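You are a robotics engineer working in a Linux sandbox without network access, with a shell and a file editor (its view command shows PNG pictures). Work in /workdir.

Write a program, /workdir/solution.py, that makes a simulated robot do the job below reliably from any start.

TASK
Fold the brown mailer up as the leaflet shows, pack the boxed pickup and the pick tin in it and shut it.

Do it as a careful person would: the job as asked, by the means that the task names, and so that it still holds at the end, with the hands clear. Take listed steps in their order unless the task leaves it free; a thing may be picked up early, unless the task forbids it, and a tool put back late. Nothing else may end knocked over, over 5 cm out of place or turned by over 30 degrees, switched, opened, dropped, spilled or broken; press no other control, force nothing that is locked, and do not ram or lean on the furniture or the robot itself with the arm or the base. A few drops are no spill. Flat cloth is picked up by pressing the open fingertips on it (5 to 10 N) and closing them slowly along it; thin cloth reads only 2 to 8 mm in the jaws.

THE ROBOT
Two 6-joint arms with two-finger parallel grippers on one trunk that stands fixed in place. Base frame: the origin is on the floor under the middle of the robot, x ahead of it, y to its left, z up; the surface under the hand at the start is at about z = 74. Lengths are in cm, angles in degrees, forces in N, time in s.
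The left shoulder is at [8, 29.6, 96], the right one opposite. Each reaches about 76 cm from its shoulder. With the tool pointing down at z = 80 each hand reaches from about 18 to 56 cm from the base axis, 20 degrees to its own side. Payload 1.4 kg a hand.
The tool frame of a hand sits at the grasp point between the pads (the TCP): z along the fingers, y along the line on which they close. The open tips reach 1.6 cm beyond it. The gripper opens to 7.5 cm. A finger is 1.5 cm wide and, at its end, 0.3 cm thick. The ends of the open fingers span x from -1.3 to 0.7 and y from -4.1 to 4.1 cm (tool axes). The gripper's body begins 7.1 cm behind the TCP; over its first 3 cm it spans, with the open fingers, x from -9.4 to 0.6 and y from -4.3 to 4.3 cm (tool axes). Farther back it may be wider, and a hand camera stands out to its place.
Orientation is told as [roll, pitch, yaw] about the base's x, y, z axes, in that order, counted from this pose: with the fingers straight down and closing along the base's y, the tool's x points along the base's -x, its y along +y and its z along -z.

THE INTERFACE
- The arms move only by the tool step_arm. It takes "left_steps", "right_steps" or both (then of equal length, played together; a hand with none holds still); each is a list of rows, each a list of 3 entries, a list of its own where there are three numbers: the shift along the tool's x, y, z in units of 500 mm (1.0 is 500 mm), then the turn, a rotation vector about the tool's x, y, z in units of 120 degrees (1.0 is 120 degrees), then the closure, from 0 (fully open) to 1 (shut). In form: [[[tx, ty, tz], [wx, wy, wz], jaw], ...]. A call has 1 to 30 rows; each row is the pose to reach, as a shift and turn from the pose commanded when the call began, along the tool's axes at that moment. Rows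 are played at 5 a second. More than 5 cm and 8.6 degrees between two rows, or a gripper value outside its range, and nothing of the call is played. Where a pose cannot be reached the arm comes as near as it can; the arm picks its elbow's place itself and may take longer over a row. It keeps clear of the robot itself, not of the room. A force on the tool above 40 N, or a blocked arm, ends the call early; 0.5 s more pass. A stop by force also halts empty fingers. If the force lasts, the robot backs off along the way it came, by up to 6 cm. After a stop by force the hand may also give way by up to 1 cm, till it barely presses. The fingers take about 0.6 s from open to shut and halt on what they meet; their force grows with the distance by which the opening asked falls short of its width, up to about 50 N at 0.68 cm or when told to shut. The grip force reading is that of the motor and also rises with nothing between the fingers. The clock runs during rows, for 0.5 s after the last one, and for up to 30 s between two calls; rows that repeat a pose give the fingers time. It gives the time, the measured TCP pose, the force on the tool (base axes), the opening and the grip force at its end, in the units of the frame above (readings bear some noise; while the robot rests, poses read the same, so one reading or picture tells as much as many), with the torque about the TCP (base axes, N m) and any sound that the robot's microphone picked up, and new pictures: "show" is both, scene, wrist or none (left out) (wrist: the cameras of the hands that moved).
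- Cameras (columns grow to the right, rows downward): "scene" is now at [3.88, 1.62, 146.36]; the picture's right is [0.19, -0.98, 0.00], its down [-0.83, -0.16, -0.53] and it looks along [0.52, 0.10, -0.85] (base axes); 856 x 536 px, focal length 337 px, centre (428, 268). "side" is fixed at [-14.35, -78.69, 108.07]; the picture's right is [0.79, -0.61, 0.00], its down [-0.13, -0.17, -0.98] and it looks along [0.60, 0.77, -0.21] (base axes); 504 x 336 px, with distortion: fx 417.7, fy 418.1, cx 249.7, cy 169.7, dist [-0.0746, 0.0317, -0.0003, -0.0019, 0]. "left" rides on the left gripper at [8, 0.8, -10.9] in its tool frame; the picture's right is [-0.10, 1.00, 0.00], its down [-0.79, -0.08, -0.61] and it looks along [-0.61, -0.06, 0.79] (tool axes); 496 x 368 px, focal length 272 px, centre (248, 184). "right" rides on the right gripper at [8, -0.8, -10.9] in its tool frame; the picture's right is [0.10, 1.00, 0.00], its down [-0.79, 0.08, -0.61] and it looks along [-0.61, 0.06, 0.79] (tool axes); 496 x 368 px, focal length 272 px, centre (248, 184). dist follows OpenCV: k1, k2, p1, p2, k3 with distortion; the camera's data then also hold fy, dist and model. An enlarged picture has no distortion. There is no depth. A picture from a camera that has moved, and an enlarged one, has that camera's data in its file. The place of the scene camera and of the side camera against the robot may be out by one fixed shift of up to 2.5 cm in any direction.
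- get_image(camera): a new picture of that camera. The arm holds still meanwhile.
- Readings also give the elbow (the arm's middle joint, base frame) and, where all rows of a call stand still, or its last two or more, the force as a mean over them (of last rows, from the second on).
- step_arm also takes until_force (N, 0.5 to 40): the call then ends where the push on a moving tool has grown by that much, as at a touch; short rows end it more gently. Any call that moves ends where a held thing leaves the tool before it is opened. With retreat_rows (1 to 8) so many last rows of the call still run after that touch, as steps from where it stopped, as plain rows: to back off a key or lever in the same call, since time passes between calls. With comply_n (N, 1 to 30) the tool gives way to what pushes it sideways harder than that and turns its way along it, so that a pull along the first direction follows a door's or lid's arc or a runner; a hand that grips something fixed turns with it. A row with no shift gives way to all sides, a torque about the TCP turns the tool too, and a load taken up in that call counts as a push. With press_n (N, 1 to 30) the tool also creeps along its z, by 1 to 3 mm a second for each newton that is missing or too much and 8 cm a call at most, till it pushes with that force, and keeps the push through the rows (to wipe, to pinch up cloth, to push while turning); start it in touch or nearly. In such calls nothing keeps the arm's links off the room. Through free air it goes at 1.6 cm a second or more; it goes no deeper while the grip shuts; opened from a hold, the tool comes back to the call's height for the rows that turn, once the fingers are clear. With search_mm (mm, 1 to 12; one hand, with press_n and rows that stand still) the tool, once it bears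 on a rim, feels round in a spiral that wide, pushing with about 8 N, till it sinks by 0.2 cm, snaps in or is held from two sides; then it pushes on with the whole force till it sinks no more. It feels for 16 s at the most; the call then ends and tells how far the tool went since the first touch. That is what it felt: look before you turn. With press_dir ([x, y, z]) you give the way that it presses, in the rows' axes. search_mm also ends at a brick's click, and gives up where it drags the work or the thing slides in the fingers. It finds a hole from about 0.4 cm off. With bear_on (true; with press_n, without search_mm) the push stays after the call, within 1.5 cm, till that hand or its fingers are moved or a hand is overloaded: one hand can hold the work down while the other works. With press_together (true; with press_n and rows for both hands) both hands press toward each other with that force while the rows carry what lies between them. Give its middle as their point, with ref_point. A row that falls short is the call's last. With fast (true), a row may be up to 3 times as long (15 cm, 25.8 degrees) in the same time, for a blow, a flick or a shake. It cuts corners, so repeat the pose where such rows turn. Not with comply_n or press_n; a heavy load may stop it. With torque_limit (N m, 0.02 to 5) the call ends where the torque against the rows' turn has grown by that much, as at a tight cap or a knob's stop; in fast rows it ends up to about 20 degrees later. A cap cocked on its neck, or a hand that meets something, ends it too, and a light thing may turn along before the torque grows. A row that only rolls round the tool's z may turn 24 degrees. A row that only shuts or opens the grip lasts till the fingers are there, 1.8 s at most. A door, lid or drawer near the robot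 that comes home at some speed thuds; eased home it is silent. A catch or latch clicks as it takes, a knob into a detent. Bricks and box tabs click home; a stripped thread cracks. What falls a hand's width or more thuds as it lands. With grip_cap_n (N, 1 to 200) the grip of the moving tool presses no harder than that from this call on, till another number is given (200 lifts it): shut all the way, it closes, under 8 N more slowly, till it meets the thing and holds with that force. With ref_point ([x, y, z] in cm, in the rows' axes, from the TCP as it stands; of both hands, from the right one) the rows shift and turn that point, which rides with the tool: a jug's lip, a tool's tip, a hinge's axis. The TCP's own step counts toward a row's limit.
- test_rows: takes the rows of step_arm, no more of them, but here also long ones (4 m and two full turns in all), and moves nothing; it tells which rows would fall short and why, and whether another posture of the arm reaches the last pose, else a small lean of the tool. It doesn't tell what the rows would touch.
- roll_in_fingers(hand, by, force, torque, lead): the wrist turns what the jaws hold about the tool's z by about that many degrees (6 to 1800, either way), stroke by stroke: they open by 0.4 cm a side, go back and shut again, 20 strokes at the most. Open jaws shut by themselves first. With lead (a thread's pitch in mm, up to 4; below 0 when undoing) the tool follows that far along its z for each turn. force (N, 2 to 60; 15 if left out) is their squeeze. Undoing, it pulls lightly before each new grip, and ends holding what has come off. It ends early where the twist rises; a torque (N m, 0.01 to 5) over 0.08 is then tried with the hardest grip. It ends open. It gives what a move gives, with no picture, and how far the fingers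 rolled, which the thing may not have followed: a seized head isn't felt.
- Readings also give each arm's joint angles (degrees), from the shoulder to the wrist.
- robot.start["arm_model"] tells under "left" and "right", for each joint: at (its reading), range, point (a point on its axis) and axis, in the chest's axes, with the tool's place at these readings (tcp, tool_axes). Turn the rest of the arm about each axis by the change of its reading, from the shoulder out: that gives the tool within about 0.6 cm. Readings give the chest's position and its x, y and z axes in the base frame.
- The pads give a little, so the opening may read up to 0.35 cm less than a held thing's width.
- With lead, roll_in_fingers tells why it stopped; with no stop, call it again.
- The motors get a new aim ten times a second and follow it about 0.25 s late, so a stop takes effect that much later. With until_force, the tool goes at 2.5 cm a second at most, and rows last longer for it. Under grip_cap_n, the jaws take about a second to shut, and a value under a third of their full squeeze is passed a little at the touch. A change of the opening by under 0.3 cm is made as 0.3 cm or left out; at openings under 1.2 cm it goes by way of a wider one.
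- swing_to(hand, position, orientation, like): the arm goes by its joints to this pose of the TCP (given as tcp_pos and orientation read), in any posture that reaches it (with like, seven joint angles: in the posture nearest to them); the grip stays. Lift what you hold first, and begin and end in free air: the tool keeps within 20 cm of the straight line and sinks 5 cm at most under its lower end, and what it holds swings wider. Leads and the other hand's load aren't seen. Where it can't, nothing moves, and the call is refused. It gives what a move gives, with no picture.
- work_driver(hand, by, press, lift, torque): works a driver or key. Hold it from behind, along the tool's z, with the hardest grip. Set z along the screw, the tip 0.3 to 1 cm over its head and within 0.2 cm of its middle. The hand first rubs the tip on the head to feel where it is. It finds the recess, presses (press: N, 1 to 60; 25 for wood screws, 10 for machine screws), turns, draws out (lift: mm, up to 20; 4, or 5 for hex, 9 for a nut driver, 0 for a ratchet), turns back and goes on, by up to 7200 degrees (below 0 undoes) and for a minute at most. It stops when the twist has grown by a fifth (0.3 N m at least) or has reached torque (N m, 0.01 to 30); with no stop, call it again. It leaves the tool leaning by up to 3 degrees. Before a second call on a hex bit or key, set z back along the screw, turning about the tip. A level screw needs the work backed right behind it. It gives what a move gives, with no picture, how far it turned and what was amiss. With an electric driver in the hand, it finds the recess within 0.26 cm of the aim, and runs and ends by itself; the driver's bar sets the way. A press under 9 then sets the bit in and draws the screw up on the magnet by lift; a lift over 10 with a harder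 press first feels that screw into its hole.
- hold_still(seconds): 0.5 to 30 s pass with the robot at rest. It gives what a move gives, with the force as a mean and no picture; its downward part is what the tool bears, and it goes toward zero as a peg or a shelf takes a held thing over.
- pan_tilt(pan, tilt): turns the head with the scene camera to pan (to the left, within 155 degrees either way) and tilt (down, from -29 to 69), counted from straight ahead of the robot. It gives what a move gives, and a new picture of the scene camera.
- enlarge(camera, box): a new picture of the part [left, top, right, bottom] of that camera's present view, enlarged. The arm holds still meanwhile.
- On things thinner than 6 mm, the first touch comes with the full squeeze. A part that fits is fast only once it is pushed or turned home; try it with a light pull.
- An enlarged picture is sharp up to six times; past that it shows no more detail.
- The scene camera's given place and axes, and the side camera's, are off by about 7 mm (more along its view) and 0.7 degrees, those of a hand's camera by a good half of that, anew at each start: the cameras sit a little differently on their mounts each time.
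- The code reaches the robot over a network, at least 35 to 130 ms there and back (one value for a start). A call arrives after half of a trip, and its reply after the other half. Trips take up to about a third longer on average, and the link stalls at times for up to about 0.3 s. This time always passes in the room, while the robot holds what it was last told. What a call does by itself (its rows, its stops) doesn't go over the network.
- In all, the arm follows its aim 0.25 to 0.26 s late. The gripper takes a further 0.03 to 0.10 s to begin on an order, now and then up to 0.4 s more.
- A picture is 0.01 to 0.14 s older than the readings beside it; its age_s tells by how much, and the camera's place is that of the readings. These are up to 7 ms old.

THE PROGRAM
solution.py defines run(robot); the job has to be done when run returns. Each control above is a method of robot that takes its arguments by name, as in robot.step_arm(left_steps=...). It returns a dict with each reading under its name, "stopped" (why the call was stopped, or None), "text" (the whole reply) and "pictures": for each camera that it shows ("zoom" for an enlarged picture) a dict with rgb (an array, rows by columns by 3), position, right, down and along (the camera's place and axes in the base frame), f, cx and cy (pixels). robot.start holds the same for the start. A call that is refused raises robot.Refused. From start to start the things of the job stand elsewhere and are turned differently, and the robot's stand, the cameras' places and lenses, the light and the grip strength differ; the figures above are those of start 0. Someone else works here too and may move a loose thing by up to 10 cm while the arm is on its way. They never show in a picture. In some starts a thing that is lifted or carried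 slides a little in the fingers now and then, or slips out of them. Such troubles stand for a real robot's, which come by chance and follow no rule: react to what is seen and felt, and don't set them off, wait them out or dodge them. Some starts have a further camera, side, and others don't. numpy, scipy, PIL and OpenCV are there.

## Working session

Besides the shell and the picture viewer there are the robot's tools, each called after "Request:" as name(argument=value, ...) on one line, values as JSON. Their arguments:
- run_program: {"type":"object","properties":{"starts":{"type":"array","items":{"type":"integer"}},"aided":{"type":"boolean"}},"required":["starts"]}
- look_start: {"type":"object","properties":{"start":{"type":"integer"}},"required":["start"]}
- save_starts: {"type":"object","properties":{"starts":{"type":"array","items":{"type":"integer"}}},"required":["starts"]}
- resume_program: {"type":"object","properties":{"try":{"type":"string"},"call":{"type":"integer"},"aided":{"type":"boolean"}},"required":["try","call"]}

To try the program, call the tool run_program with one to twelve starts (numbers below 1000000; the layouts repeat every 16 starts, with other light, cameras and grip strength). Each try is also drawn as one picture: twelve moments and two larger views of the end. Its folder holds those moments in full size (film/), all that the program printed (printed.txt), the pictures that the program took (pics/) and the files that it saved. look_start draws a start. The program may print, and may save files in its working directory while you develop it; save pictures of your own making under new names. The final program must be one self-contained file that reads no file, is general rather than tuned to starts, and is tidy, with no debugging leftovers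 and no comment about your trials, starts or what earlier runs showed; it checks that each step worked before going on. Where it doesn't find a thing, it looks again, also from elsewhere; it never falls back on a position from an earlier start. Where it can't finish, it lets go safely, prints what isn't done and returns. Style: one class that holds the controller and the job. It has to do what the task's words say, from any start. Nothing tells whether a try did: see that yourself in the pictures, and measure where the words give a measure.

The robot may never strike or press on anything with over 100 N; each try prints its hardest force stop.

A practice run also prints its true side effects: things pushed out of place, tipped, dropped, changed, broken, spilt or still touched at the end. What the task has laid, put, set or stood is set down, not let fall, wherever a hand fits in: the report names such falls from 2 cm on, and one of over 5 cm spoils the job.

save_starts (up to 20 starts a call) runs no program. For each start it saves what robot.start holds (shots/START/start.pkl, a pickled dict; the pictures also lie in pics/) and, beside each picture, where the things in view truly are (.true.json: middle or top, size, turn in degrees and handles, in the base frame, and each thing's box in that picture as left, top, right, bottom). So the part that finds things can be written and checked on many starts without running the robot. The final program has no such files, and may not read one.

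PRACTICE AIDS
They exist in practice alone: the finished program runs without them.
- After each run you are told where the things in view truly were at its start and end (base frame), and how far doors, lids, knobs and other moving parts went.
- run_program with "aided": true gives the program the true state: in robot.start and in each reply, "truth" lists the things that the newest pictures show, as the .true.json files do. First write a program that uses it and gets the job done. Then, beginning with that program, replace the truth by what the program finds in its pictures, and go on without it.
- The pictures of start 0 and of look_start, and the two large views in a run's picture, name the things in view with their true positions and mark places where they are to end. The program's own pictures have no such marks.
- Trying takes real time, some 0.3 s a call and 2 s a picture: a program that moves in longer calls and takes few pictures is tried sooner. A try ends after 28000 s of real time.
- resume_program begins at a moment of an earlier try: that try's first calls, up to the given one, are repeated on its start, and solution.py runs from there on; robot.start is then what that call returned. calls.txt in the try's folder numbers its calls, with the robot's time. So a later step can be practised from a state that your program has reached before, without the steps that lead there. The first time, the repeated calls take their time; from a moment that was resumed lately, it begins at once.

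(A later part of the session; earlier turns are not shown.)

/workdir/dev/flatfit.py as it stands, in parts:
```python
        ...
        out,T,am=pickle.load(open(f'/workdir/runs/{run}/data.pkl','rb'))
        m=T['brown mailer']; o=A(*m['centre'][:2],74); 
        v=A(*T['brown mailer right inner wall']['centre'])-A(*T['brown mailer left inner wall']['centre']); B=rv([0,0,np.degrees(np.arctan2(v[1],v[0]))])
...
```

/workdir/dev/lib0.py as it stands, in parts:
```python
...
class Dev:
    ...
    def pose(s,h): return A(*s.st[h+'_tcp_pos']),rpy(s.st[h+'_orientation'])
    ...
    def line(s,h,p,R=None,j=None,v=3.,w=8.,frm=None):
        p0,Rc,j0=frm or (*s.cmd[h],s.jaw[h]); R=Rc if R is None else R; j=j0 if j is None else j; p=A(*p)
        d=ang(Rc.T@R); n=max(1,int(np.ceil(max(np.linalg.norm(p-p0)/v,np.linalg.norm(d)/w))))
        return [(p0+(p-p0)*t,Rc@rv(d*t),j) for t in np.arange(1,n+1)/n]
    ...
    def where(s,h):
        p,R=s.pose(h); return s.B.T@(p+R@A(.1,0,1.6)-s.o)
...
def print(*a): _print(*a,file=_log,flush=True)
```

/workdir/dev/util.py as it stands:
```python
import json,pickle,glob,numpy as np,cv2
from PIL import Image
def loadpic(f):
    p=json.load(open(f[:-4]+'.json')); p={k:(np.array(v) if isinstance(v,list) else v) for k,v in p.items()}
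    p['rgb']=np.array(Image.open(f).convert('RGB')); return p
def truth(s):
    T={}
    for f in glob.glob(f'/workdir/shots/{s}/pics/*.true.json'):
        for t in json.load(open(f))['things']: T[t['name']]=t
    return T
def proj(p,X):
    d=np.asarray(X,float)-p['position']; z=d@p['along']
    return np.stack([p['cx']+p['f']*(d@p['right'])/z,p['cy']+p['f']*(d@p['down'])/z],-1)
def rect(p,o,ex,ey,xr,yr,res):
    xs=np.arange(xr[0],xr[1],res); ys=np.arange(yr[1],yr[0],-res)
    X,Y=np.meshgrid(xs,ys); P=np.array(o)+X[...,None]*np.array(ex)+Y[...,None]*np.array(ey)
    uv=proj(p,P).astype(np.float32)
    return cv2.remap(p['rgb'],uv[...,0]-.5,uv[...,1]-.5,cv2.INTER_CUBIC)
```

```bash
cd /workdir; cat > dev/calfit.py <<'EOF'
import pickle,numpy as np
from scipy.spatial.transform import Rotation as Rot
from scipy.optimize import least_squares
np.set_printoptions(precision=2,suppress=True,linewidth=170)
def rv(v): return Rot.from_rotvec(np.radians(v)).as_matrix()
def ang(R): return np.degrees(Rot.from_matrix(R).as_rotvec())
J=[0,1,3,4,5,6]
def fk(m,q):
    R=np.eye(3);t=np.zeros(3);ax=[];pt=[]
    for j,a in zip(J,q):
        u=np.array(m['axis'][j]);u/=np.linalg.norm(u);p=np.array(m['point'][j])
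        ax.append(R@u);pt.append(R@p+t)
        Q=rv(u*(a-m['at'][j])); t=t+R@(p-Q@p); R=R@Q
    return R@np.array(m['tcp'])+t+[0,0,96],R@np.array(m['tool_axes']).T,np.array(ax),np.array(pt)+[0,0,96]
O=pickle.load(open('/tmp/errs.pkl','rb'))
for run,(L,am) in O.items():
  for h in ('right','left'):
    D=[e for e in L if e[0]==h]; m=am[h]
    Q=[np.array(e[1][h+'_joint angles'])[J] for e in D]; K=[fk(m,q) for q in Q]
    print(run,h,'fk vs read',np.abs([k[0]-e[2] for k,e in zip(K,D)]).max(0),np.abs([ang(k[1]@e[3].T) for k,e in zip(K,D)]).max(0))
    def torque(k):
        p,R,ax,pt=k; M=[(pt[2]*.5+pt[1]*.5,1.5,1),(pt[2]*.5+pt[3]*.5,1.0,2),(pt[4],.4,3),(pt[5],.4,4),(p-R[:,2]*10,.6,5)]
        return np.array([sum(np.cross(c-pt[j],[0,0,-ms*9.81])@ax[j] for c,ms,l in M if l>=j)/100 for j in range(6)])
    TQ=np.array([torque(k) for k in K])
    def model(x,i,mode):
        p,R,ax,pt=K[i]; dq=x[:6].copy()
        if mode>=1: dq+=x[12:18]*TQ[i]
        if mode>=2: dq+=x[18:24]*np.tanh(TQ[i]/.05)
        C,c,Cw,cw=D[i][8]; w=dq@ax; dc=np.radians(dq)@np.cross(ax,c-pt)
        return c+dc+R@x[6:9],rv(w)@rv(R@x[9:12])@C
    for mode in (0,1,2):
        def res(x,pr=True):
            r=[]
            for i,e in enumerate(D):
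                C,c,Cw,cw=e[8]; c1,C1=model(x,i,mode); tip=e[2]+1.6*e[3][:,2]; v=C.T@(tip-c)
                r.append(np.r_[(c1+C1@v-cw-Cw@v)/.1,ang(C1@Cw.T)/.3])
            r=np.array(r)
            return np.r_[r.ravel(),x/np.r_[[3]*6,[.4]*3,[.5]*3,[1]*6,[1]*6]] if pr else r
        x=least_squares(res,np.zeros(24),loss='soft_l1').x; r=res(x,False)
        print(mode,'rms cm',r[:,:3].std(0)*.1,'deg',r[:,3:].std(0)*.3,'dq',x[:6],'cam',x[6:12],'k',x[12:18] if mode else '',x[18:] if mode>1 else '')
EOF
python3 dev/calfit.py
```

```text
011_start13 right fk vs read [0.05 0.06 0.06] [0.07 0.1  0.05]
0 rms cm [0.27 0.16 0.24] deg [0.32 0.28 0.34] dq [ 0.57 -1.47  3.18 -4.84  1.4   3.57] cam [ 0.08  0.41 -0.05  0.26 -0.43 -0.08] k  
1 rms cm [0.24 0.15 0.18] deg [0.28 0.32 0.29] dq [ 0.63 -3.05  2.94 -4.28  1.4   3.88] cam [ 0.1   0.34  0.06  0.08 -0.55 -0.03] k [-0.    0.18 -0.    0.61  0.47  2.72] 
2 rms cm [0.24 0.16 0.18] deg [0.27 0.32 0.31] dq [ 0.63 -2.81  2.66 -4.26  1.46  3.93] cam [ 0.1   0.34  0.06  0.05 -0.56 -0.02] k [-0.    0.18  0.01  0.64  0.5   1.01] [-0.   -0.23  0.23 -0.01 -0.05  0.4 ]
011_start13 left fk vs read [0.06 0.04 0.04] [0.08 0.18 0.12]
0 rms cm [0.18 0.24 0.17] deg [0.36 0.26 0.42] dq [ 0.36  0.31  0.81 -2.56 -0.46 -2.45] cam [ 0.54 -0.3  -0.34 -0.03 -0.71  0.15] k  
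1 rms cm [0.18 0.23 0.16] deg [0.35 0.2  0.31] dq [ 0.43  0.62  0.02 -2.44 -0.42 -2.04] cam [ 0.53 -0.26 -0.34  0.01 -0.76  0.13] k [ 0.   -0.03  0.16 -0.12  0.08  3.74] 
2 rms cm [0.18 0.24 0.16] deg [0.34 0.2  0.33] dq [ 0.43  0.57  0.05 -2.51 -0.4  -1.98] cam [ 0.54 -0.26 -0.35  0.02 -0.7   0.13] k [-0.   -0.03  0.15 -0.01 -0.17  0.61] [ 0.    0.06  0.01 -0.05  0.1   0.64]
011_start24 right fk vs read [0.05 0.06 0.06] [0.09 0.12 0.11]
0 rms cm [0.2  0.12 0.16] deg [0.33 0.25 0.36] dq [ 0.46 -0.03  0.73 -1.33  0.63 -0.19] cam [-0.38  0.18  0.5   0.32 -0.27 -0.07] k  
1 rms cm [0.18 0.11 0.15] deg [0.25 0.27 0.29] dq [ 0.57 -0.84 -0.09 -1.06  0.91  0.22] cam [-0.38  0.11  0.53  0.01 -0.31 -0.03] k [ 0.    0.09  0.15  0.53 -0.2   2.53] 
2 rms cm [0.18 0.11 0.15] deg [0.25 0.28 0.3 ] dq [ 0.58 -0.68 -0.17 -1.16  0.91  0.3 ] cam [-0.37  0.12  0.51 -0.05 -0.28 -0.03] k [ 0.    0.08  0.18  0.72 -0.32  0.65] [-0.   -0.07 -0.02 -0.14  0.1   0.43]
011_start24 left fk vs read [0.07 0.05 0.06] [0.11 0.12 0.1 ]
0 rms cm [0.37 0.39 0.44] deg [0.42 0.33 0.39] dq [ 0.05  1.61 -2.88  5.58  2.03 -3.73] cam [-0.71  0.61  0.66 -0.34  0.19 -0.13] k  
1 rms cm [0.26 0.34 0.28] deg [0.44 0.56 0.4 ] dq [-0.1   3.22 -3.5   4.94  2.78 -3.79] cam [-0.49  0.53  0.53  0.37  0.64 -0.08] k [-0.   -0.17  0.09  0.93 -0.81  0.33] 
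2 rms cm [0.26 0.33 0.27] deg [0.41 0.53 0.42] dq [-0.09  2.94 -3.47  4.99  2.82 -3.7 ] cam [-0.46  0.56  0.5   0.42  0.74 -0.06] k [-0.   -0.16  0.13  0.83 -2.04 -0.23] [-0.    0.24 -0.26  0.09  0.43  0.21]
```

```bash
cd /workdir; cat > dev/calfit2.py <<'EOF'
exec(open('dev/calfit.py').read().split("O=pickle")[0])
O=pickle.load(open('/tmp/errs.pkl','rb'))
for run,(L,am) in O.items():
  for h in ('right','left'):
    D=[e for e in L if e[0]==h]; m=am[h]
    Q=np.array([np.array(e[1][h+'_joint angles'])[J] for e in D]); K=[fk(m,q) for q in Q]
    S=np.sign(np.diff(Q,axis=0,prepend=Q[:1]))
    def torque(k):
        p,R,ax,pt=k; M=[(pt[2]*.5+pt[1]*.5,1.5,1),(pt[2]*.5+pt[3]*.5,1.0,2),(pt[4],.4,3),(pt[5],.4,4),(p-R[:,2]*10,.6,5)]
        return np.array([sum(np.cross(c-pt[j],[0,0,-ms*9.81])@ax[j] for c,ms,l in M if l>=j)/100 for j in range(6)])
    TQ=np.array([torque(k) for k in K]); TQ-=TQ.mean(0); QQ=(Q-Q.mean(0))/57
    print(run,h)
    for mode in ('','t','s','q','tq','w','tw','tqw','l','tl'):
        def model(x,i):
            p,R,ax,pt=K[i]; dq=x[:6].copy()
            if 't' in mode: dq+=x[12:18]*TQ[i]
            if 's' in mode: dq+=x[18:24]*S[i]
            if 'q' in mode: dq+=x[18:24]*QQ[i]
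            C,c,Cw,cw=D[i][8]; w=dq@ax; dc=np.radians(dq)@np.cross(ax,c-pt)
            if 'w' in mode: dc=dc+x[24:27]+np.cross(np.radians(x[27:30]),c-[0,0,74]); w=w+x[27:30]
            if 'l' in mode: dc=dc+x[24]*(pt[2]-pt[1])/26+x[25]*(pt[3]-pt[2])/25+x[26]*(pt[4]-pt[3])/8
            return c+dc+R@x[6:9],rv(w)@rv(R@x[9:12])@C
        def res(x,pr=True):
            r=[]
            for i,e in enumerate(D):
                C,c,Cw,cw=e[8]; c1,C1=model(x,i); tip=e[2]+1.6*e[3][:,2]; v=C.T@(tip-c)
                r.append(np.r_[(c1+C1@v-cw-Cw@v)/.1,ang(C1@Cw.T)/.3])
            r=np.array(r)
            return np.r_[r.ravel(),x/np.r_[[3]*6,[.4]*3,[.5]*3,[1]*6,[2]*6,[1]*6]] if pr else r
        x=least_squares(res,np.zeros(30),loss='soft_l1').x; r=res(x,False)
        print('%4s'%mode,'rms',r[:,:3].std(0)*.1,r[:,3:].std(0)*.3,'dq',x[:6].round(1),'cam',x[6:12].round(1),x[12:18] if 't' in mode else '',x[18:24] if set('sq')&set(mode) else '',x[24:] if set('wl')&set(mode) else '')
EOF
python3 dev/calfit2.py
```

```text
011_start13 right
     rms [0.27 0.16 0.24] [0.32 0.28 0.34] dq [ 0.6 -1.5  3.2 -4.8  1.4  3.6] cam [ 0.1  0.4 -0.1  0.3 -0.4 -0.1]   
   t rms [0.24 0.16 0.18] [0.28 0.32 0.29] dq [ 0.6 -1.7  2.9 -4.1  1.5  3.5] cam [ 0.1  0.3  0.1  0.1 -0.6 -0. ] [-0.    0.18 -0.01  0.63  0.47  2.77]  
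   s rms [0.26 0.16 0.18] [0.34 0.29 0.32] dq [ 0.6 -1.6  3.2 -4.7  1.4  3.7] cam [ 0.1  0.4 -0.   0.2 -0.4 -0.1]  [-0.04  0.14 -0.19 -0.39 -0.07 -0.07] 
   q rms [0.23 0.1  0.17] [0.34 0.36 0.34] dq [ 0.9 -2.   3.6 -4.7  1.6  3.8] cam [-0.1  0.2 -0.1  0.  -0.6 -0. ]  [ 0.17 -0.58 -1.71 -1.31 -0.09 -0.31] 
  tq rms [0.21 0.11 0.16] [0.27 0.34 0.28] dq [ 0.9 -1.9  3.6 -4.6  1.6  3.7] cam [-0.1  0.3 -0.1  0.  -0.7 -0. ] [ 0.   -0.24 -0.09  1.16  0.34  3.64] [ 0.49  1.06 -1.65 -0.03  0.21 -0.07] 
   w rms [0.22 0.12 0.15] [0.27 0.28 0.33] dq [ 0.4  0.7  0.8 -3.7  1.1  3.3] cam [-0.3  0.2  0.   0.4 -0.1  0. ]   [-0.74  0.21 -0.08  0.16 -1.07 -0.26]
  tw rms [0.2  0.11 0.14] [0.25 0.3  0.3 ] dq [ 0.4  0.5  0.8 -3.4  1.4  3.4] cam [-0.3  0.2  0.1  0.1 -0.   0. ] [0.   0.08 0.09 0.52 0.83 0.12]  [-0.62  0.16 -0.17  0.14 -1.27 -0.22]
 tqw rms [0.2  0.1  0.13] [0.24 0.3  0.31] dq [ 0.4  0.3  1.6 -4.   1.3  3.5] cam [-0.3  0.2 -0.1  0.  -0.2  0. ] [-0.   -0.16  0.09  0.61  0.38 -0.04] [-0.28  0.58 -0.93 -0.2  -0.23 -0.12] [-0.41  0.23 -0.14  0.1  -1.28 -0.13]
   l rms [0.21 0.1  0.18] [0.36 0.3  0.38] dq [ 0.9  0.1  1.  -4.2  1.2  3.7] cam [-0.1  0.3 -0.2  0.4 -0.7 -0. ]   [-0.56 -0.65 -0.24  0.    0.    0.  ]
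  tl rms [0.21 0.11 0.16] [0.28 0.31 0.3 ] dq [ 1.  -0.7  1.4 -3.5  1.5  3.7] cam [-0.1  0.3 -0.2  0.1 -0.8 -0. ] [-0.    0.1   0.03  0.6  -0.21  3.36]  [-0.56 -0.53  0.04  0.    0.    0.  ]
011_start13 left
     rms [0.18 0.24 0.17] [0.36 0.26 0.42] dq [ 0.4  0.3  0.8 -2.6 -0.5 -2.5] cam [ 0.5 -0.3 -0.3 -0.  -0.7  0.2]   
   t rms [0.18 0.23 0.16] [0.35 0.2  0.31] dq [ 0.4  0.4  0.7 -2.5 -0.4 -2.4] cam [ 0.5 -0.3 -0.3  0.  -0.8  0.1] [-0.   -0.03  0.16 -0.11  0.08  3.72]  
   s rms [0.16 0.24 0.16] [0.36 0.19 0.35] dq [ 0.4  0.5  0.6 -2.5 -0.4 -2.4] cam [ 0.6 -0.3 -0.4  0.  -0.8  0.1]  [-0.07 -0.09 -0.02  0.06 -0.08 -0.4 ] 
   q rms [0.18 0.22 0.16] [0.34 0.22 0.31] dq [ 0.5  0.5  0.9 -2.9 -0.4 -2.3] cam [ 0.5 -0.2 -0.5 -0.  -0.7  0.1]  [-0.19 -0.98 -0.68 -0.09 -0.05 -0.6 ] 
  tq rms [0.18 0.22 0.16] [0.34 0.2  0.3 ] dq [ 0.5  0.5  0.9 -2.9 -0.3 -2.3] cam [ 0.5 -0.2 -0.5  0.  -0.7  0.1] [ 0.   -0.12 -0.06  0.81  0.17  1.09] [-0.13 -0.12 -0.7   0.55  0.04 -0.45] 
   w rms [0.14 0.18 0.15] [0.27 0.2  0.32] dq [-0.2  0.3 -0.1 -1.7 -1.1 -2.9] cam [ 0.2 -0.1 -0.1 -0.1 -0.4  0.1]   [-0.49 -0.19 -0.46  0.4  -0.6   0.24]
  tw rms [0.14 0.18 0.16] [0.26 0.18 0.32] dq [-0.2  0.6 -0.2 -1.7 -0.9 -2.9] cam [ 0.2 -0.1 -0.1  0.  -0.2  0.1] [-0.    0.   -0.01  0.24  0.74  0.18]  [-0.48 -0.26 -0.33  0.17 -0.8   0.23]
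 tqw rms [0.15 0.18 0.16] [0.26 0.17 0.31] dq [-0.2  0.7 -0.2 -1.8 -0.9 -2.9] cam [ 0.2 -0.1 -0.3  0.1 -0.2  0.1] [ 0.    0.01 -0.04  0.09  0.34 -0.43] [-0.46 -0.68 -0.59 -0.41 -0.28 -0.17] [-0.48 -0.28 -0.42  0.13 -0.76  0.23]
   l rms [0.18 0.23 0.16] [0.37 0.27 0.39] dq [ 0.4  0.5  0.2 -2.3 -0.5 -2.4] cam [ 0.4 -0.3 -0.4 -0.1 -0.6  0.1]   [-0.29 -0.04 -0.1   0.    0.    0.  ]
  tl rms [0.2  0.22 0.15] [0.34 0.21 0.31] dq [ 0.5  1.2 -0.3 -2.4 -0.3 -2.3] cam [ 0.4 -0.2 -0.4  0.1 -0.7  0.1] [ 0.   -0.07  0.18 -0.08 -0.03  3.69]  [-0.25 -0.22 -0.17  0.    0.    0.  ]
011_start24 right
     rms [0.2  0.12 0.16] [0.33 0.25 0.36] dq [ 0.5 -0.   0.7 -1.3  0.6 -0.2] cam [-0.4  0.2  0.5  0.3 -0.3 -0.1]   
   t rms [0.18 0.11 0.15] [0.25 0.28 0.29] dq [ 0.6 -0.1  0.5 -0.9  0.9 -0.1] cam [-0.4  0.1  0.5  0.  -0.3 -0. ] [ 0.    0.09  0.15  0.53 -0.2   2.54]  
   s rms [0.21 0.12 0.15] [0.36 0.24 0.31] dq [ 0.5  0.   0.7 -1.4  0.6 -0.1] cam [-0.4  0.1  0.5  0.4 -0.3 -0.1]  [-0.1   0.04 -0.13 -0.23 -0.08 -0.09] 
   q rms [0.21 0.1  0.14] [0.32 0.27 0.33] dq [ 0.6  0.1  0.8 -1.5  0.7 -0. ] cam [-0.4  0.1  0.3  0.1 -0.3 -0. ]  [-0.64 -0.93 -1.08 -0.74  0.08 -0.27] 
  tq rms [0.17 0.1  0.13] [0.27 0.29 0.31] dq [ 0.6  0.1  0.8 -1.4  0.8 -0. ] cam [-0.4  0.2  0.3  0.1 -0.3 -0.1] [-0.   -0.2   0.12  1.1   0.14  1.38] [-0.42  0.84 -0.73  0.36  0.23 -0.22] 
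   w rms [0.2  0.12 0.15] [0.26 0.27 0.3 ] dq [ 0.   0.9  0.1 -0.9  0.6 -0.4] cam [-0.6  0.1  0.4  0.4  0.2 -0.1]   [-0.23  0.41 -0.16  0.42 -0.9  -0.07]
  tw rms [0.17 0.1  0.14] [0.23 0.29 0.28] dq [ 0.1  0.4  0.2 -0.4  0.8 -0.3] cam [-0.6  0.1  0.4  0.1  0.1 -0.1] [-0.    0.11  0.13  0.56  0.35  0.66]  [-0.07  0.39 -0.33  0.42 -0.89  0.01]
 tqw rms [0.17 0.09 0.12] [0.24 0.3  0.3 ] dq [ 0.1  0.3  0.8 -1.1  0.7 -0.2] cam [-0.5  0.1  0.2  0.1  0.  -0.1] [-0.   -0.12  0.08  0.78  0.1   0.17] [-0.44  0.39 -0.88 -0.03 -0.06 -0.14] [ 0.03  0.41 -0.3   0.27 -0.78  0.07]
   l rms [0.19 0.11 0.17] [0.35 0.25 0.34] dq [ 0.5  1.1 -0.5 -1.3  0.6 -0.1] cam [-0.5  0.2  0.5  0.3 -0.2 -0.1]   [-0.19 -0.22 -0.41  0.    0.    0.  ]
  tl rms [0.18 0.11 0.15] [0.26 0.27 0.29] dq [ 0.6  0.6 -0.3 -0.8  0.9 -0. ] cam [-0.5  0.1  0.4  0.  -0.3 -0.1] [-0.    0.04  0.15  0.49 -0.39  2.42]  [-0.2  -0.21 -0.13  0.    0.    0.  ]
011_start24 left
     rms [0.37 0.39 0.44] [0.42 0.33 0.39] dq [ 0.   1.6 -2.9  5.6  2.  -3.7] cam [-0.7  0.6  0.7 -0.3  0.2 -0.1]   
   t rms [0.26 0.34 0.28] [0.44 0.56 0.4 ] dq [-0.1  2.1 -3.1  5.2  2.7 -3.8] cam [-0.5  0.5  0.5  0.4  0.6 -0.1] [ 0.   -0.18  0.1   0.89 -0.84  0.32]  
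   s rms [0.29 0.34 0.38] [0.36 0.34 0.43] dq [-0.1  2.2 -3.6  5.8  2.2 -4. ] cam [-0.4  0.6  0.6 -0.1  0.3 -0.1]  [-0.11 -0.08  0.56  0.27  0.1  -0.15] 
   q rms [0.17 0.27 0.28] [0.42 0.5  0.54] dq [-0.2  2.7 -3.4  5.1  2.5 -4. ] cam [-0.4  0.4  0.4  0.3  0.5 -0.1]  [-1.07 -0.89  1.    0.19  0.23 -0.3 ] 
  tq rms [0.18 0.26 0.18] [0.41 0.42 0.47] dq [-0.   2.2 -3.7  5.9  2.7 -3.8] cam [-0.3  0.5  0.6  0.4  0.4 -0.1] [-0.    0.83  0.19 -1.4   0.07 -1.62] [-1.03 -5.98  1.49 -1.43  0.05 -0.47] 
   w rms [0.18 0.17 0.13] [0.35 0.23 0.36] dq [-0.3  0.4  0.8  4.1  1.5 -3.3] cam [-0.3  0.4 -0.1 -0.1 -0.3 -0. ]   [ 1.86 -0.41 -0.8   0.5  -0.82 -0.53]
  tw rms [0.18 0.16 0.13] [0.34 0.19 0.35] dq [-0.3  0.4  0.5  4.2  1.7 -3.3] cam [-0.2  0.4 -0.1  0.1 -0.1 -0. ] [ 0.    0.01  0.01  0.42  0.24 -0.15]  [ 1.77 -0.38 -0.74  0.47 -0.81 -0.52]
 tqw rms [0.19 0.16 0.13] [0.34 0.17 0.34] dq [-0.3  0.2  0.5  4.3  1.7 -3.4] cam [-0.2  0.4 -0.1  0.1  0.  -0. ] [ 0.    0.02  0.13 -0.2   0.46 -0.73] [-0.05 -0.17 -0.22 -0.8   0.14 -0.22] [ 1.72 -0.42 -0.8   0.46 -0.71 -0.52]
   l rms [0.22 0.27 0.27] [0.33 0.42 0.41] dq [-0.5  0.6 -0.7  4.6  2.  -4.2] cam [-0.2  0.3  1.  -0.3  0.2 -0.1]   [ 0.96  1.15 -0.34  0.    0.    0.  ]
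  tl rms [0.2  0.29 0.22] [0.34 0.42 0.4 ] dq [-0.4  1.5 -1.7  4.7  2.4 -4. ] cam [-0.2  0.4  1.   0.1  0.3 -0.1] [-0.   -0.08  0.2   0.36 -0.53  0.07]  [ 0.66  0.87 -0.49  0.    0.    0.  ]
```

```bash
cd /workdir
python3 - <<'EOF'
from PIL import Image
import glob
fs=['shots/13/pics/000_right.png','shots/3/pics/000_left.png']+sorted(glob.glob('runs/011_start13/pics/*right.png'))[4:6]
print(fs)
W=Image.new('RGB',(1488,1104))
for i,f in enumerate(fs): W.paste(Image.open(f).convert('RGB').resize((744,552),Image.LANCZOS),((i%2)*744,(i//2)*552))
W.save('/tmp/a.png')
EOF
ls shots/13/pics; cat shots/13/pics/000_right.json
```

```text
['shots/13/pics/000_right.png', 'shots/3/pics/000_left.png', 'runs/011_start13/pics/014_right.png', 'runs/011_start13/pics/017_right.png']
000_left.json
000_left.png
000_left.true.json
000_right.json
000_right.png
000_right.true.json
000_scene.json
000_scene.png
000_scene.true.json
000_side.json
000_side.png
000_side.true.json
{"position": [24.42, -23.27, 110.26], "right": [-0.1032, 0.9947, 0.005], "down": [0.787, 0.0785, 0.6119], "along": [0.6082, 0.067, -0.7909], "f": 271.6, "cx": 248.0, "cy": 184.0, "age_s": 0.041}
```

View /tmp/a.png

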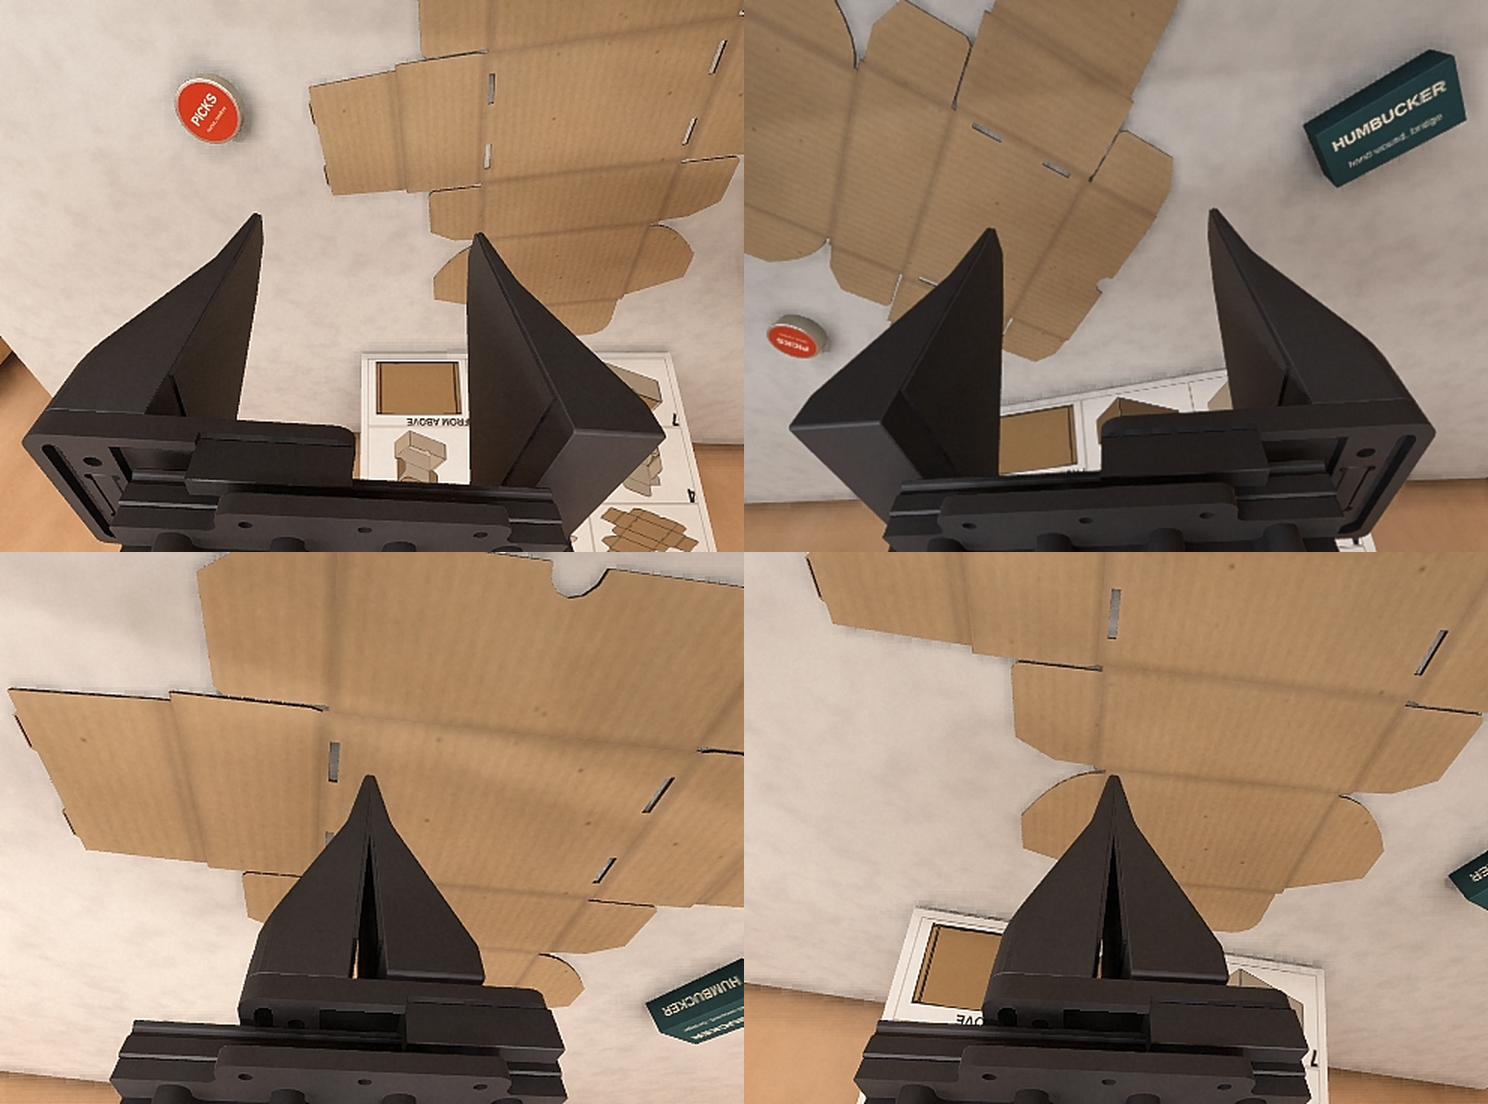

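```bash
cd /workdir; cat > dev/tips.py <<'EOF'
import sys; sys.path.insert(0,'dev')
import numpy as np,cv2,pickle,glob
from scipy.spatial.transform import Rotation as Rot
np.set_printoptions(precision=2,suppress=True,linewidth=170)
R0=np.diag([-1.,1,-1])
def tip(p,uv):
    u,v=int(uv[0]),int(uv[1]); w=26
    g=p['rgb'][v-w:v+w,u-w:u+w].astype(np.float32).max(2); g=cv2.resize(g,None,fx=4,fy=4,interpolation=cv2.INTER_CUBIC)
    lo,hi=np.percentile(g,3),np.percentile(g,70); m=(g<(lo+hi)/2-.1*(hi-lo)).astype(np.uint8)
    n,l=cv2.connectedComponents(m); k=np.bincount(l[-1][l[-1]>0],minlength=2).argmax(); ys,xs=np.where(l==k); t=ys.min()
    s=ys<t+8; return np.array([(xs[s].mean()+.5)/4+u-w,t/4+v-w]),hi
for h in ('right','left'):
  out=[]
  for f in sorted(glob.glob('shots/*/start.pkl')):
    S=pickle.load(open(f,'rb')); p=S['pictures'][h]; pt=np.array(S[h+'_tcp_pos']); R=Rot.from_euler('xyz',S[h+'_orientation'],degrees=True).as_matrix()@R0
    C=R.T@np.stack([p['right'],p['down'],p['along']],1); c=R.T@(np.array(p['position'])-pt); r=[]
    for sg in (-1,1):
        d=(np.array([.45,sg*3.9,1.6])-c)@C; uv=np.array([p['cx'],p['cy']])+p['f']*d[:2]/d[2]; t,hi=tip(p,uv)
        r+=[*((t-[p['cx'],p['cy']])/p['f']*272),*(t-uv)]
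    print(h,f[6:8],p['f'],c,np.array(r).round(1),int(hi),S[h+'_width']); out.append(r)
  print(np.median(out,0),np.std(out,0))
EOF
python3 dev/tips.py
```

```text
right 0/ 271.6 [  7.97  -0.7  -10.89] [-74.  -37.8   0.2  -0.1  74.5 -24.8   3.    0.9] 205 7.49
right 1/ 271.6 [  7.93  -0.74 -10.86] [-74.4 -41.1  -0.6  -2.7  83.3 -27.8  11.   -1.7] 157 7.5
right 10 271.6 [  7.97  -0.9  -10.89] [-78.3 -40.8  -6.9  -3.9  73.9 -28.   -0.2  -3.4] 145 7.5
right 11 271.6 [  8.09  -0.75 -10.91] [-79.9 -35.1  -5.7   0.5  70.2 -23.5  -0.4  -0.1] 142 7.5
right 12 271.6 [  8.01  -0.69 -10.84] [-71.3 -37.6   3.4  -1.1  67.  -26.8  -4.1  -2.7] 158 7.5
right 13 271.6 [  8.01  -0.72 -10.86] [-77.4 -42.1  -3.   -5.2  72.  -29.    0.7  -4.5] 171 7.49
right 14 271.6 [  7.87  -0.8  -10.88] [-66.7 -42.6   6.5  -3.9  75.6 -30.5   2.5  -4.5] 157 7.5
right 15 271.6 [  7.95  -0.74 -10.89] [-78.9 -45.3  -5.3  -7.7  64.2 -33.3  -7.9  -7.9] 145 7.49
right 2/ 271.6 [  7.91  -0.8  -10.89] [-73.4 -36.1  -0.8   2.7  76.  -23.    2.7   3.1] 163 7.49
right 3/ 271.6 [  8.07  -0.72 -10.9 ] [-75.3 -31.3  -1.3   4.4  73.  -17.8   2.    5.9] 177 7.51
right 4/ 271.6 [  8.03  -0.92 -10.86] [-83.  -36.6 -12.1  -0.8  75.1 -23.5   0.6  -0. ] 176 7.51
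right 5/ 271.6 [  8.01  -0.7  -10.85] [-77.1 -34.8  -2.6   1.9  68.  -22.8  -3.3   1.6] 192 7.49
right 6/ 271.6 [  8.11  -0.75 -10.88] [-71.7 -38.1   2.1  -2.6  74.4 -26.5   3.3  -3.5] 134 7.5
right 7/ 271.6 [  8.05  -0.88 -10.9 ] [-69.  -37.3   2.4  -1.   73.7 -25.8   0.2  -1.7] 190 7.49
right 8/ 271.6 [  8.09  -0.72 -10.86] [-84.  -42.3  -9.7  -6.9  68.5 -30.   -2.4  -6.8] 133 7.5
right 9/ 271.6 [  8.09  -0.81 -10.9 ] [-74.6 -39.1  -2.   -4.   77.3 -26.    5.1  -3. ] 216 7.5
[-74.91 -37.93  -1.66  -1.83  73.82 -26.29   0.66  -2.2 ] [4.56 3.47 4.73 3.26 4.46 3.6  4.12 3.48]
left 0/ 271.6 [  7.97   0.76 -10.96] [-75.5 -25.   -4.    0.8  64.8 -37.1  -8.7   1.3] 192 7.49
left 1/ 271.6 [  7.97   0.76 -10.98] [-67.7 -15.8   3.9  11.   75.1 -28.    1.8  11.1] 107 7.5
left 10 271.6 [  8.07   0.7  -10.99] [-65.5 -23.    5.    1.4  77.9 -35.8   4.2   0.8] 165 7.5
left 11 271.6 [  7.99   0.85 -10.98] [-81.8 -22.8  -8.    2.7  61.2 -37.1  -9.7   0.7] 157 7.5
left 12 271.6 [  7.98   0.85 -10.99] [-70.4 -25.    2.5   0.8  78.8 -36.8   7.1   1.2] 140 7.5
left 13 271.6 [  7.98   0.79 -10.98] [-70.9 -25.8   2.    0.6  74.7 -38.6   2.8   0. ] 176 7.49
left 14 271.6 [  7.96   0.73 -11.  ] [-80.7 -19.3  -9.7   6.8  85.4 -33.5  11.5   4.7] 185 7.5
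left 15 271.6 [  7.95   0.77 -10.99] [-77.  -28.   -5.   -1.9  72.1 -41.3  -0.9  -2.7] 142 7.49
left 2/ 271.6 [  8.     0.71 -11.  ] [-78.4 -28.   -7.7  -1.7  70.7 -40.6  -3.3  -2.2] 188 7.49
left 3/ 271.6 [  7.99   0.83 -10.99] [-83.8 -32.  -10.8  -6.7  65.6 -45.1  -6.   -7.3] 165 7.51
left 4/ 271.6 [  8.09   0.75 -11.02] [-66.3 -51.1   4.6 -26.4  74.4 -25.8   1.3  10.9] 147 7.51
left 5/ 271.6 [  7.94   0.81 -10.98] [-80.  -32.5  -7.5  -6.1  75.  -46.6   2.5  -7.7] 172 7.49
left 6/ 271.6 [  8.06   0.85 -11.  ] [-73.7 -22.8  -0.8   2.2  81.6 -35.8  10.4   1.1] 149 7.5
left 7/ 271.6 [  8.09   0.78 -10.99] [-65.2 -30.8   7.   -6.7  82.4 -43.8  10.4  -7.6] 156 7.49
left 8/ 271.6 [  7.99   0.85 -11.01] [-69.9 -29.8   3.4  -3.7  74.  -41.8   2.7  -3.6] 170 7.5
left 9/ 271.6 [  8.04   0.78 -10.97] [-66.8 -26.    5.2  -1.7  72.4 -38.3  -0.1  -1.5] 161 7.5
[-72.3  -25.91   0.58  -0.54  74.56 -37.68   2.15   0.35] [6.13 7.52 5.94 7.82 6.31 5.42 6.21 5.42]
```

```bash
cd /workdir; cat > dev/tops.py <<'EOF'
import sys; sys.path.insert(0,'dev')
from util import *
ims=[]
for s in range(16):
    p=loadpic(f'shots/{s}/pics/000_scene.png'); T=truth(s)
    im=np.ascontiguousarray(rect(p,[0,0,74],[0,-1,0],[1,0,0],(-70,70),(0,95),.35))
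    px=lambda x,y:(int((70-y)/.35),int((95-x)/.35))
    for x in (15,56): cv2.line(im,px(x,70),px(x,-70),(0,255,255),1)
    for y in (30,-30): cv2.circle(im,px(6,y),int(52/.35),(0,160,0),1)
    for n,t in T.items():
        if n in('boxed pickup','pick tin','brown mailer') or 'leaf' in n: cv2.circle(im,px(*t['centre'][:2]),3,(255,0,255),-1)
    cv2.putText(im,str(s),(5,20),0,.7,(0,255,0),2); ims.append(im)
    print(s,{n:(t['centre'],t['yaw']) for n,t in T.items() if n.count(' ')<2 or 'leaf' in n})
Image.fromarray(np.vstack([np.hstack(ims[i*4:i*4+4]) for i in range(4)])).save('/tmp/a.png')
EOF
python3 dev/tops.py
```

```text
0 {'brown mailer': ([43.5, 11.0, 74.1], -123.0), 'boxed pickup': ([33.7, 43.6, 75.3], 75.0), 'pick tin': ([49.4, -27.7, 74.8], 23.0)}
1 {'brown mailer': ([40.9, 5.4, 74.1], 106.0), 'boxed pickup': ([60.8, 30.8, 75.3], 137.0), 'pick tin': ([42.8, -31.2, 74.8], 137.0)}
2 {'brown mailer': ([35.8, 3.0, 74.1], -119.0), 'boxed pickup': ([45.0, 36.7, 75.3], -80.0), 'pick tin': ([34.5, -25.9, 74.8], -159.0)}
3 {'brown mailer': ([41.4, -0.9, 74.1], 144.0), 'boxed pickup': ([34.7, 31.3, 75.3], 119.0), 'pick tin': ([52.1, -25.8, 74.8], -124.0)}
4 {'brown mailer': ([35.8, -19.8, 74.1], 153.0), 'boxed pickup': ([36.8, 29.0, 75.3], 112.0), 'pick tin': ([49.5, -46.8, 74.8], -29.0)}
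5 {'brown mailer': ([45.9, -4.2, 74.1], -112.0), 'boxed pickup': ([37.8, 30.5, 75.3], 118.0), 'pick tin': ([44.9, -31.8, 74.8], 54.0)}
6 {'brown mailer': ([34.3, -7.1, 74.1], -124.0), 'boxed pickup': ([59.0, 22.6, 75.3], -107.0), 'pick tin': ([31.5, -38.5, 74.8], -53.0)}
7 {'brown mailer': ([26.5, -15.5, 74.1], -92.0), 'boxed pickup': ([43.0, 15.1, 75.3], 26.0), 'pick tin': ([44.8, -45.2, 74.8], -157.0)}
8 {'brown mailer': ([35.0, 3.6, 74.1], -77.0), 'boxed pickup': ([48.4, 48.4, 75.3], -43.0), 'pick tin': ([40.9, -35.8, 74.8], 62.0)}
9 {'brown mailer': ([43.8, 13.9, 74.1], -109.0), 'boxed pickup': ([43.9, 52.4, 75.3], 163.0), 'pick tin': ([44.2, -19.2, 74.8], 30.0)}
10 {'brown mailer': ([31.0, -3.4, 74.1], -96.0), 'boxed pickup': ([51.4, 21.4, 75.3], 15.0), 'pick tin': ([37.5, -33.5, 74.8], -140.0)}
11 {'brown mailer': ([34.3, 0.5, 74.1], -111.0), 'boxed pickup': ([41.8, 38.5, 75.3], 90.0), 'pick tin': ([38.2, -36.5, 74.8], -82.0)}
12 {'brown mailer': ([28.5, 4.7, 74.1], -85.0), 'boxed pickup': ([36.3, 35.6, 75.3], -163.0), 'pick tin': ([29.1, -40.1, 74.8], -50.0)}
13 {'brown mailer': ([35.2, -3.3, 74.1], -79.0), 'boxed pickup': ([46.8, 24.4, 75.3], -12.0), 'pick tin': ([36.5, -35.6, 74.8], 139.0)}
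14 {'brown mailer': ([41.6, 1.7, 74.1], -106.0), 'boxed pickup': ([41.5, 41.3, 75.3], 51.0), 'pick tin': ([48.2, -34.8, 74.8], 138.0)}
15 {'brown mailer': ([36.2, -11.0, 74.1], 11.0), 'boxed pickup': ([54.3, 31.9, 75.3], -128.0), 'pick tin': ([38.4, -35.0, 74.8], 35.0)}
```

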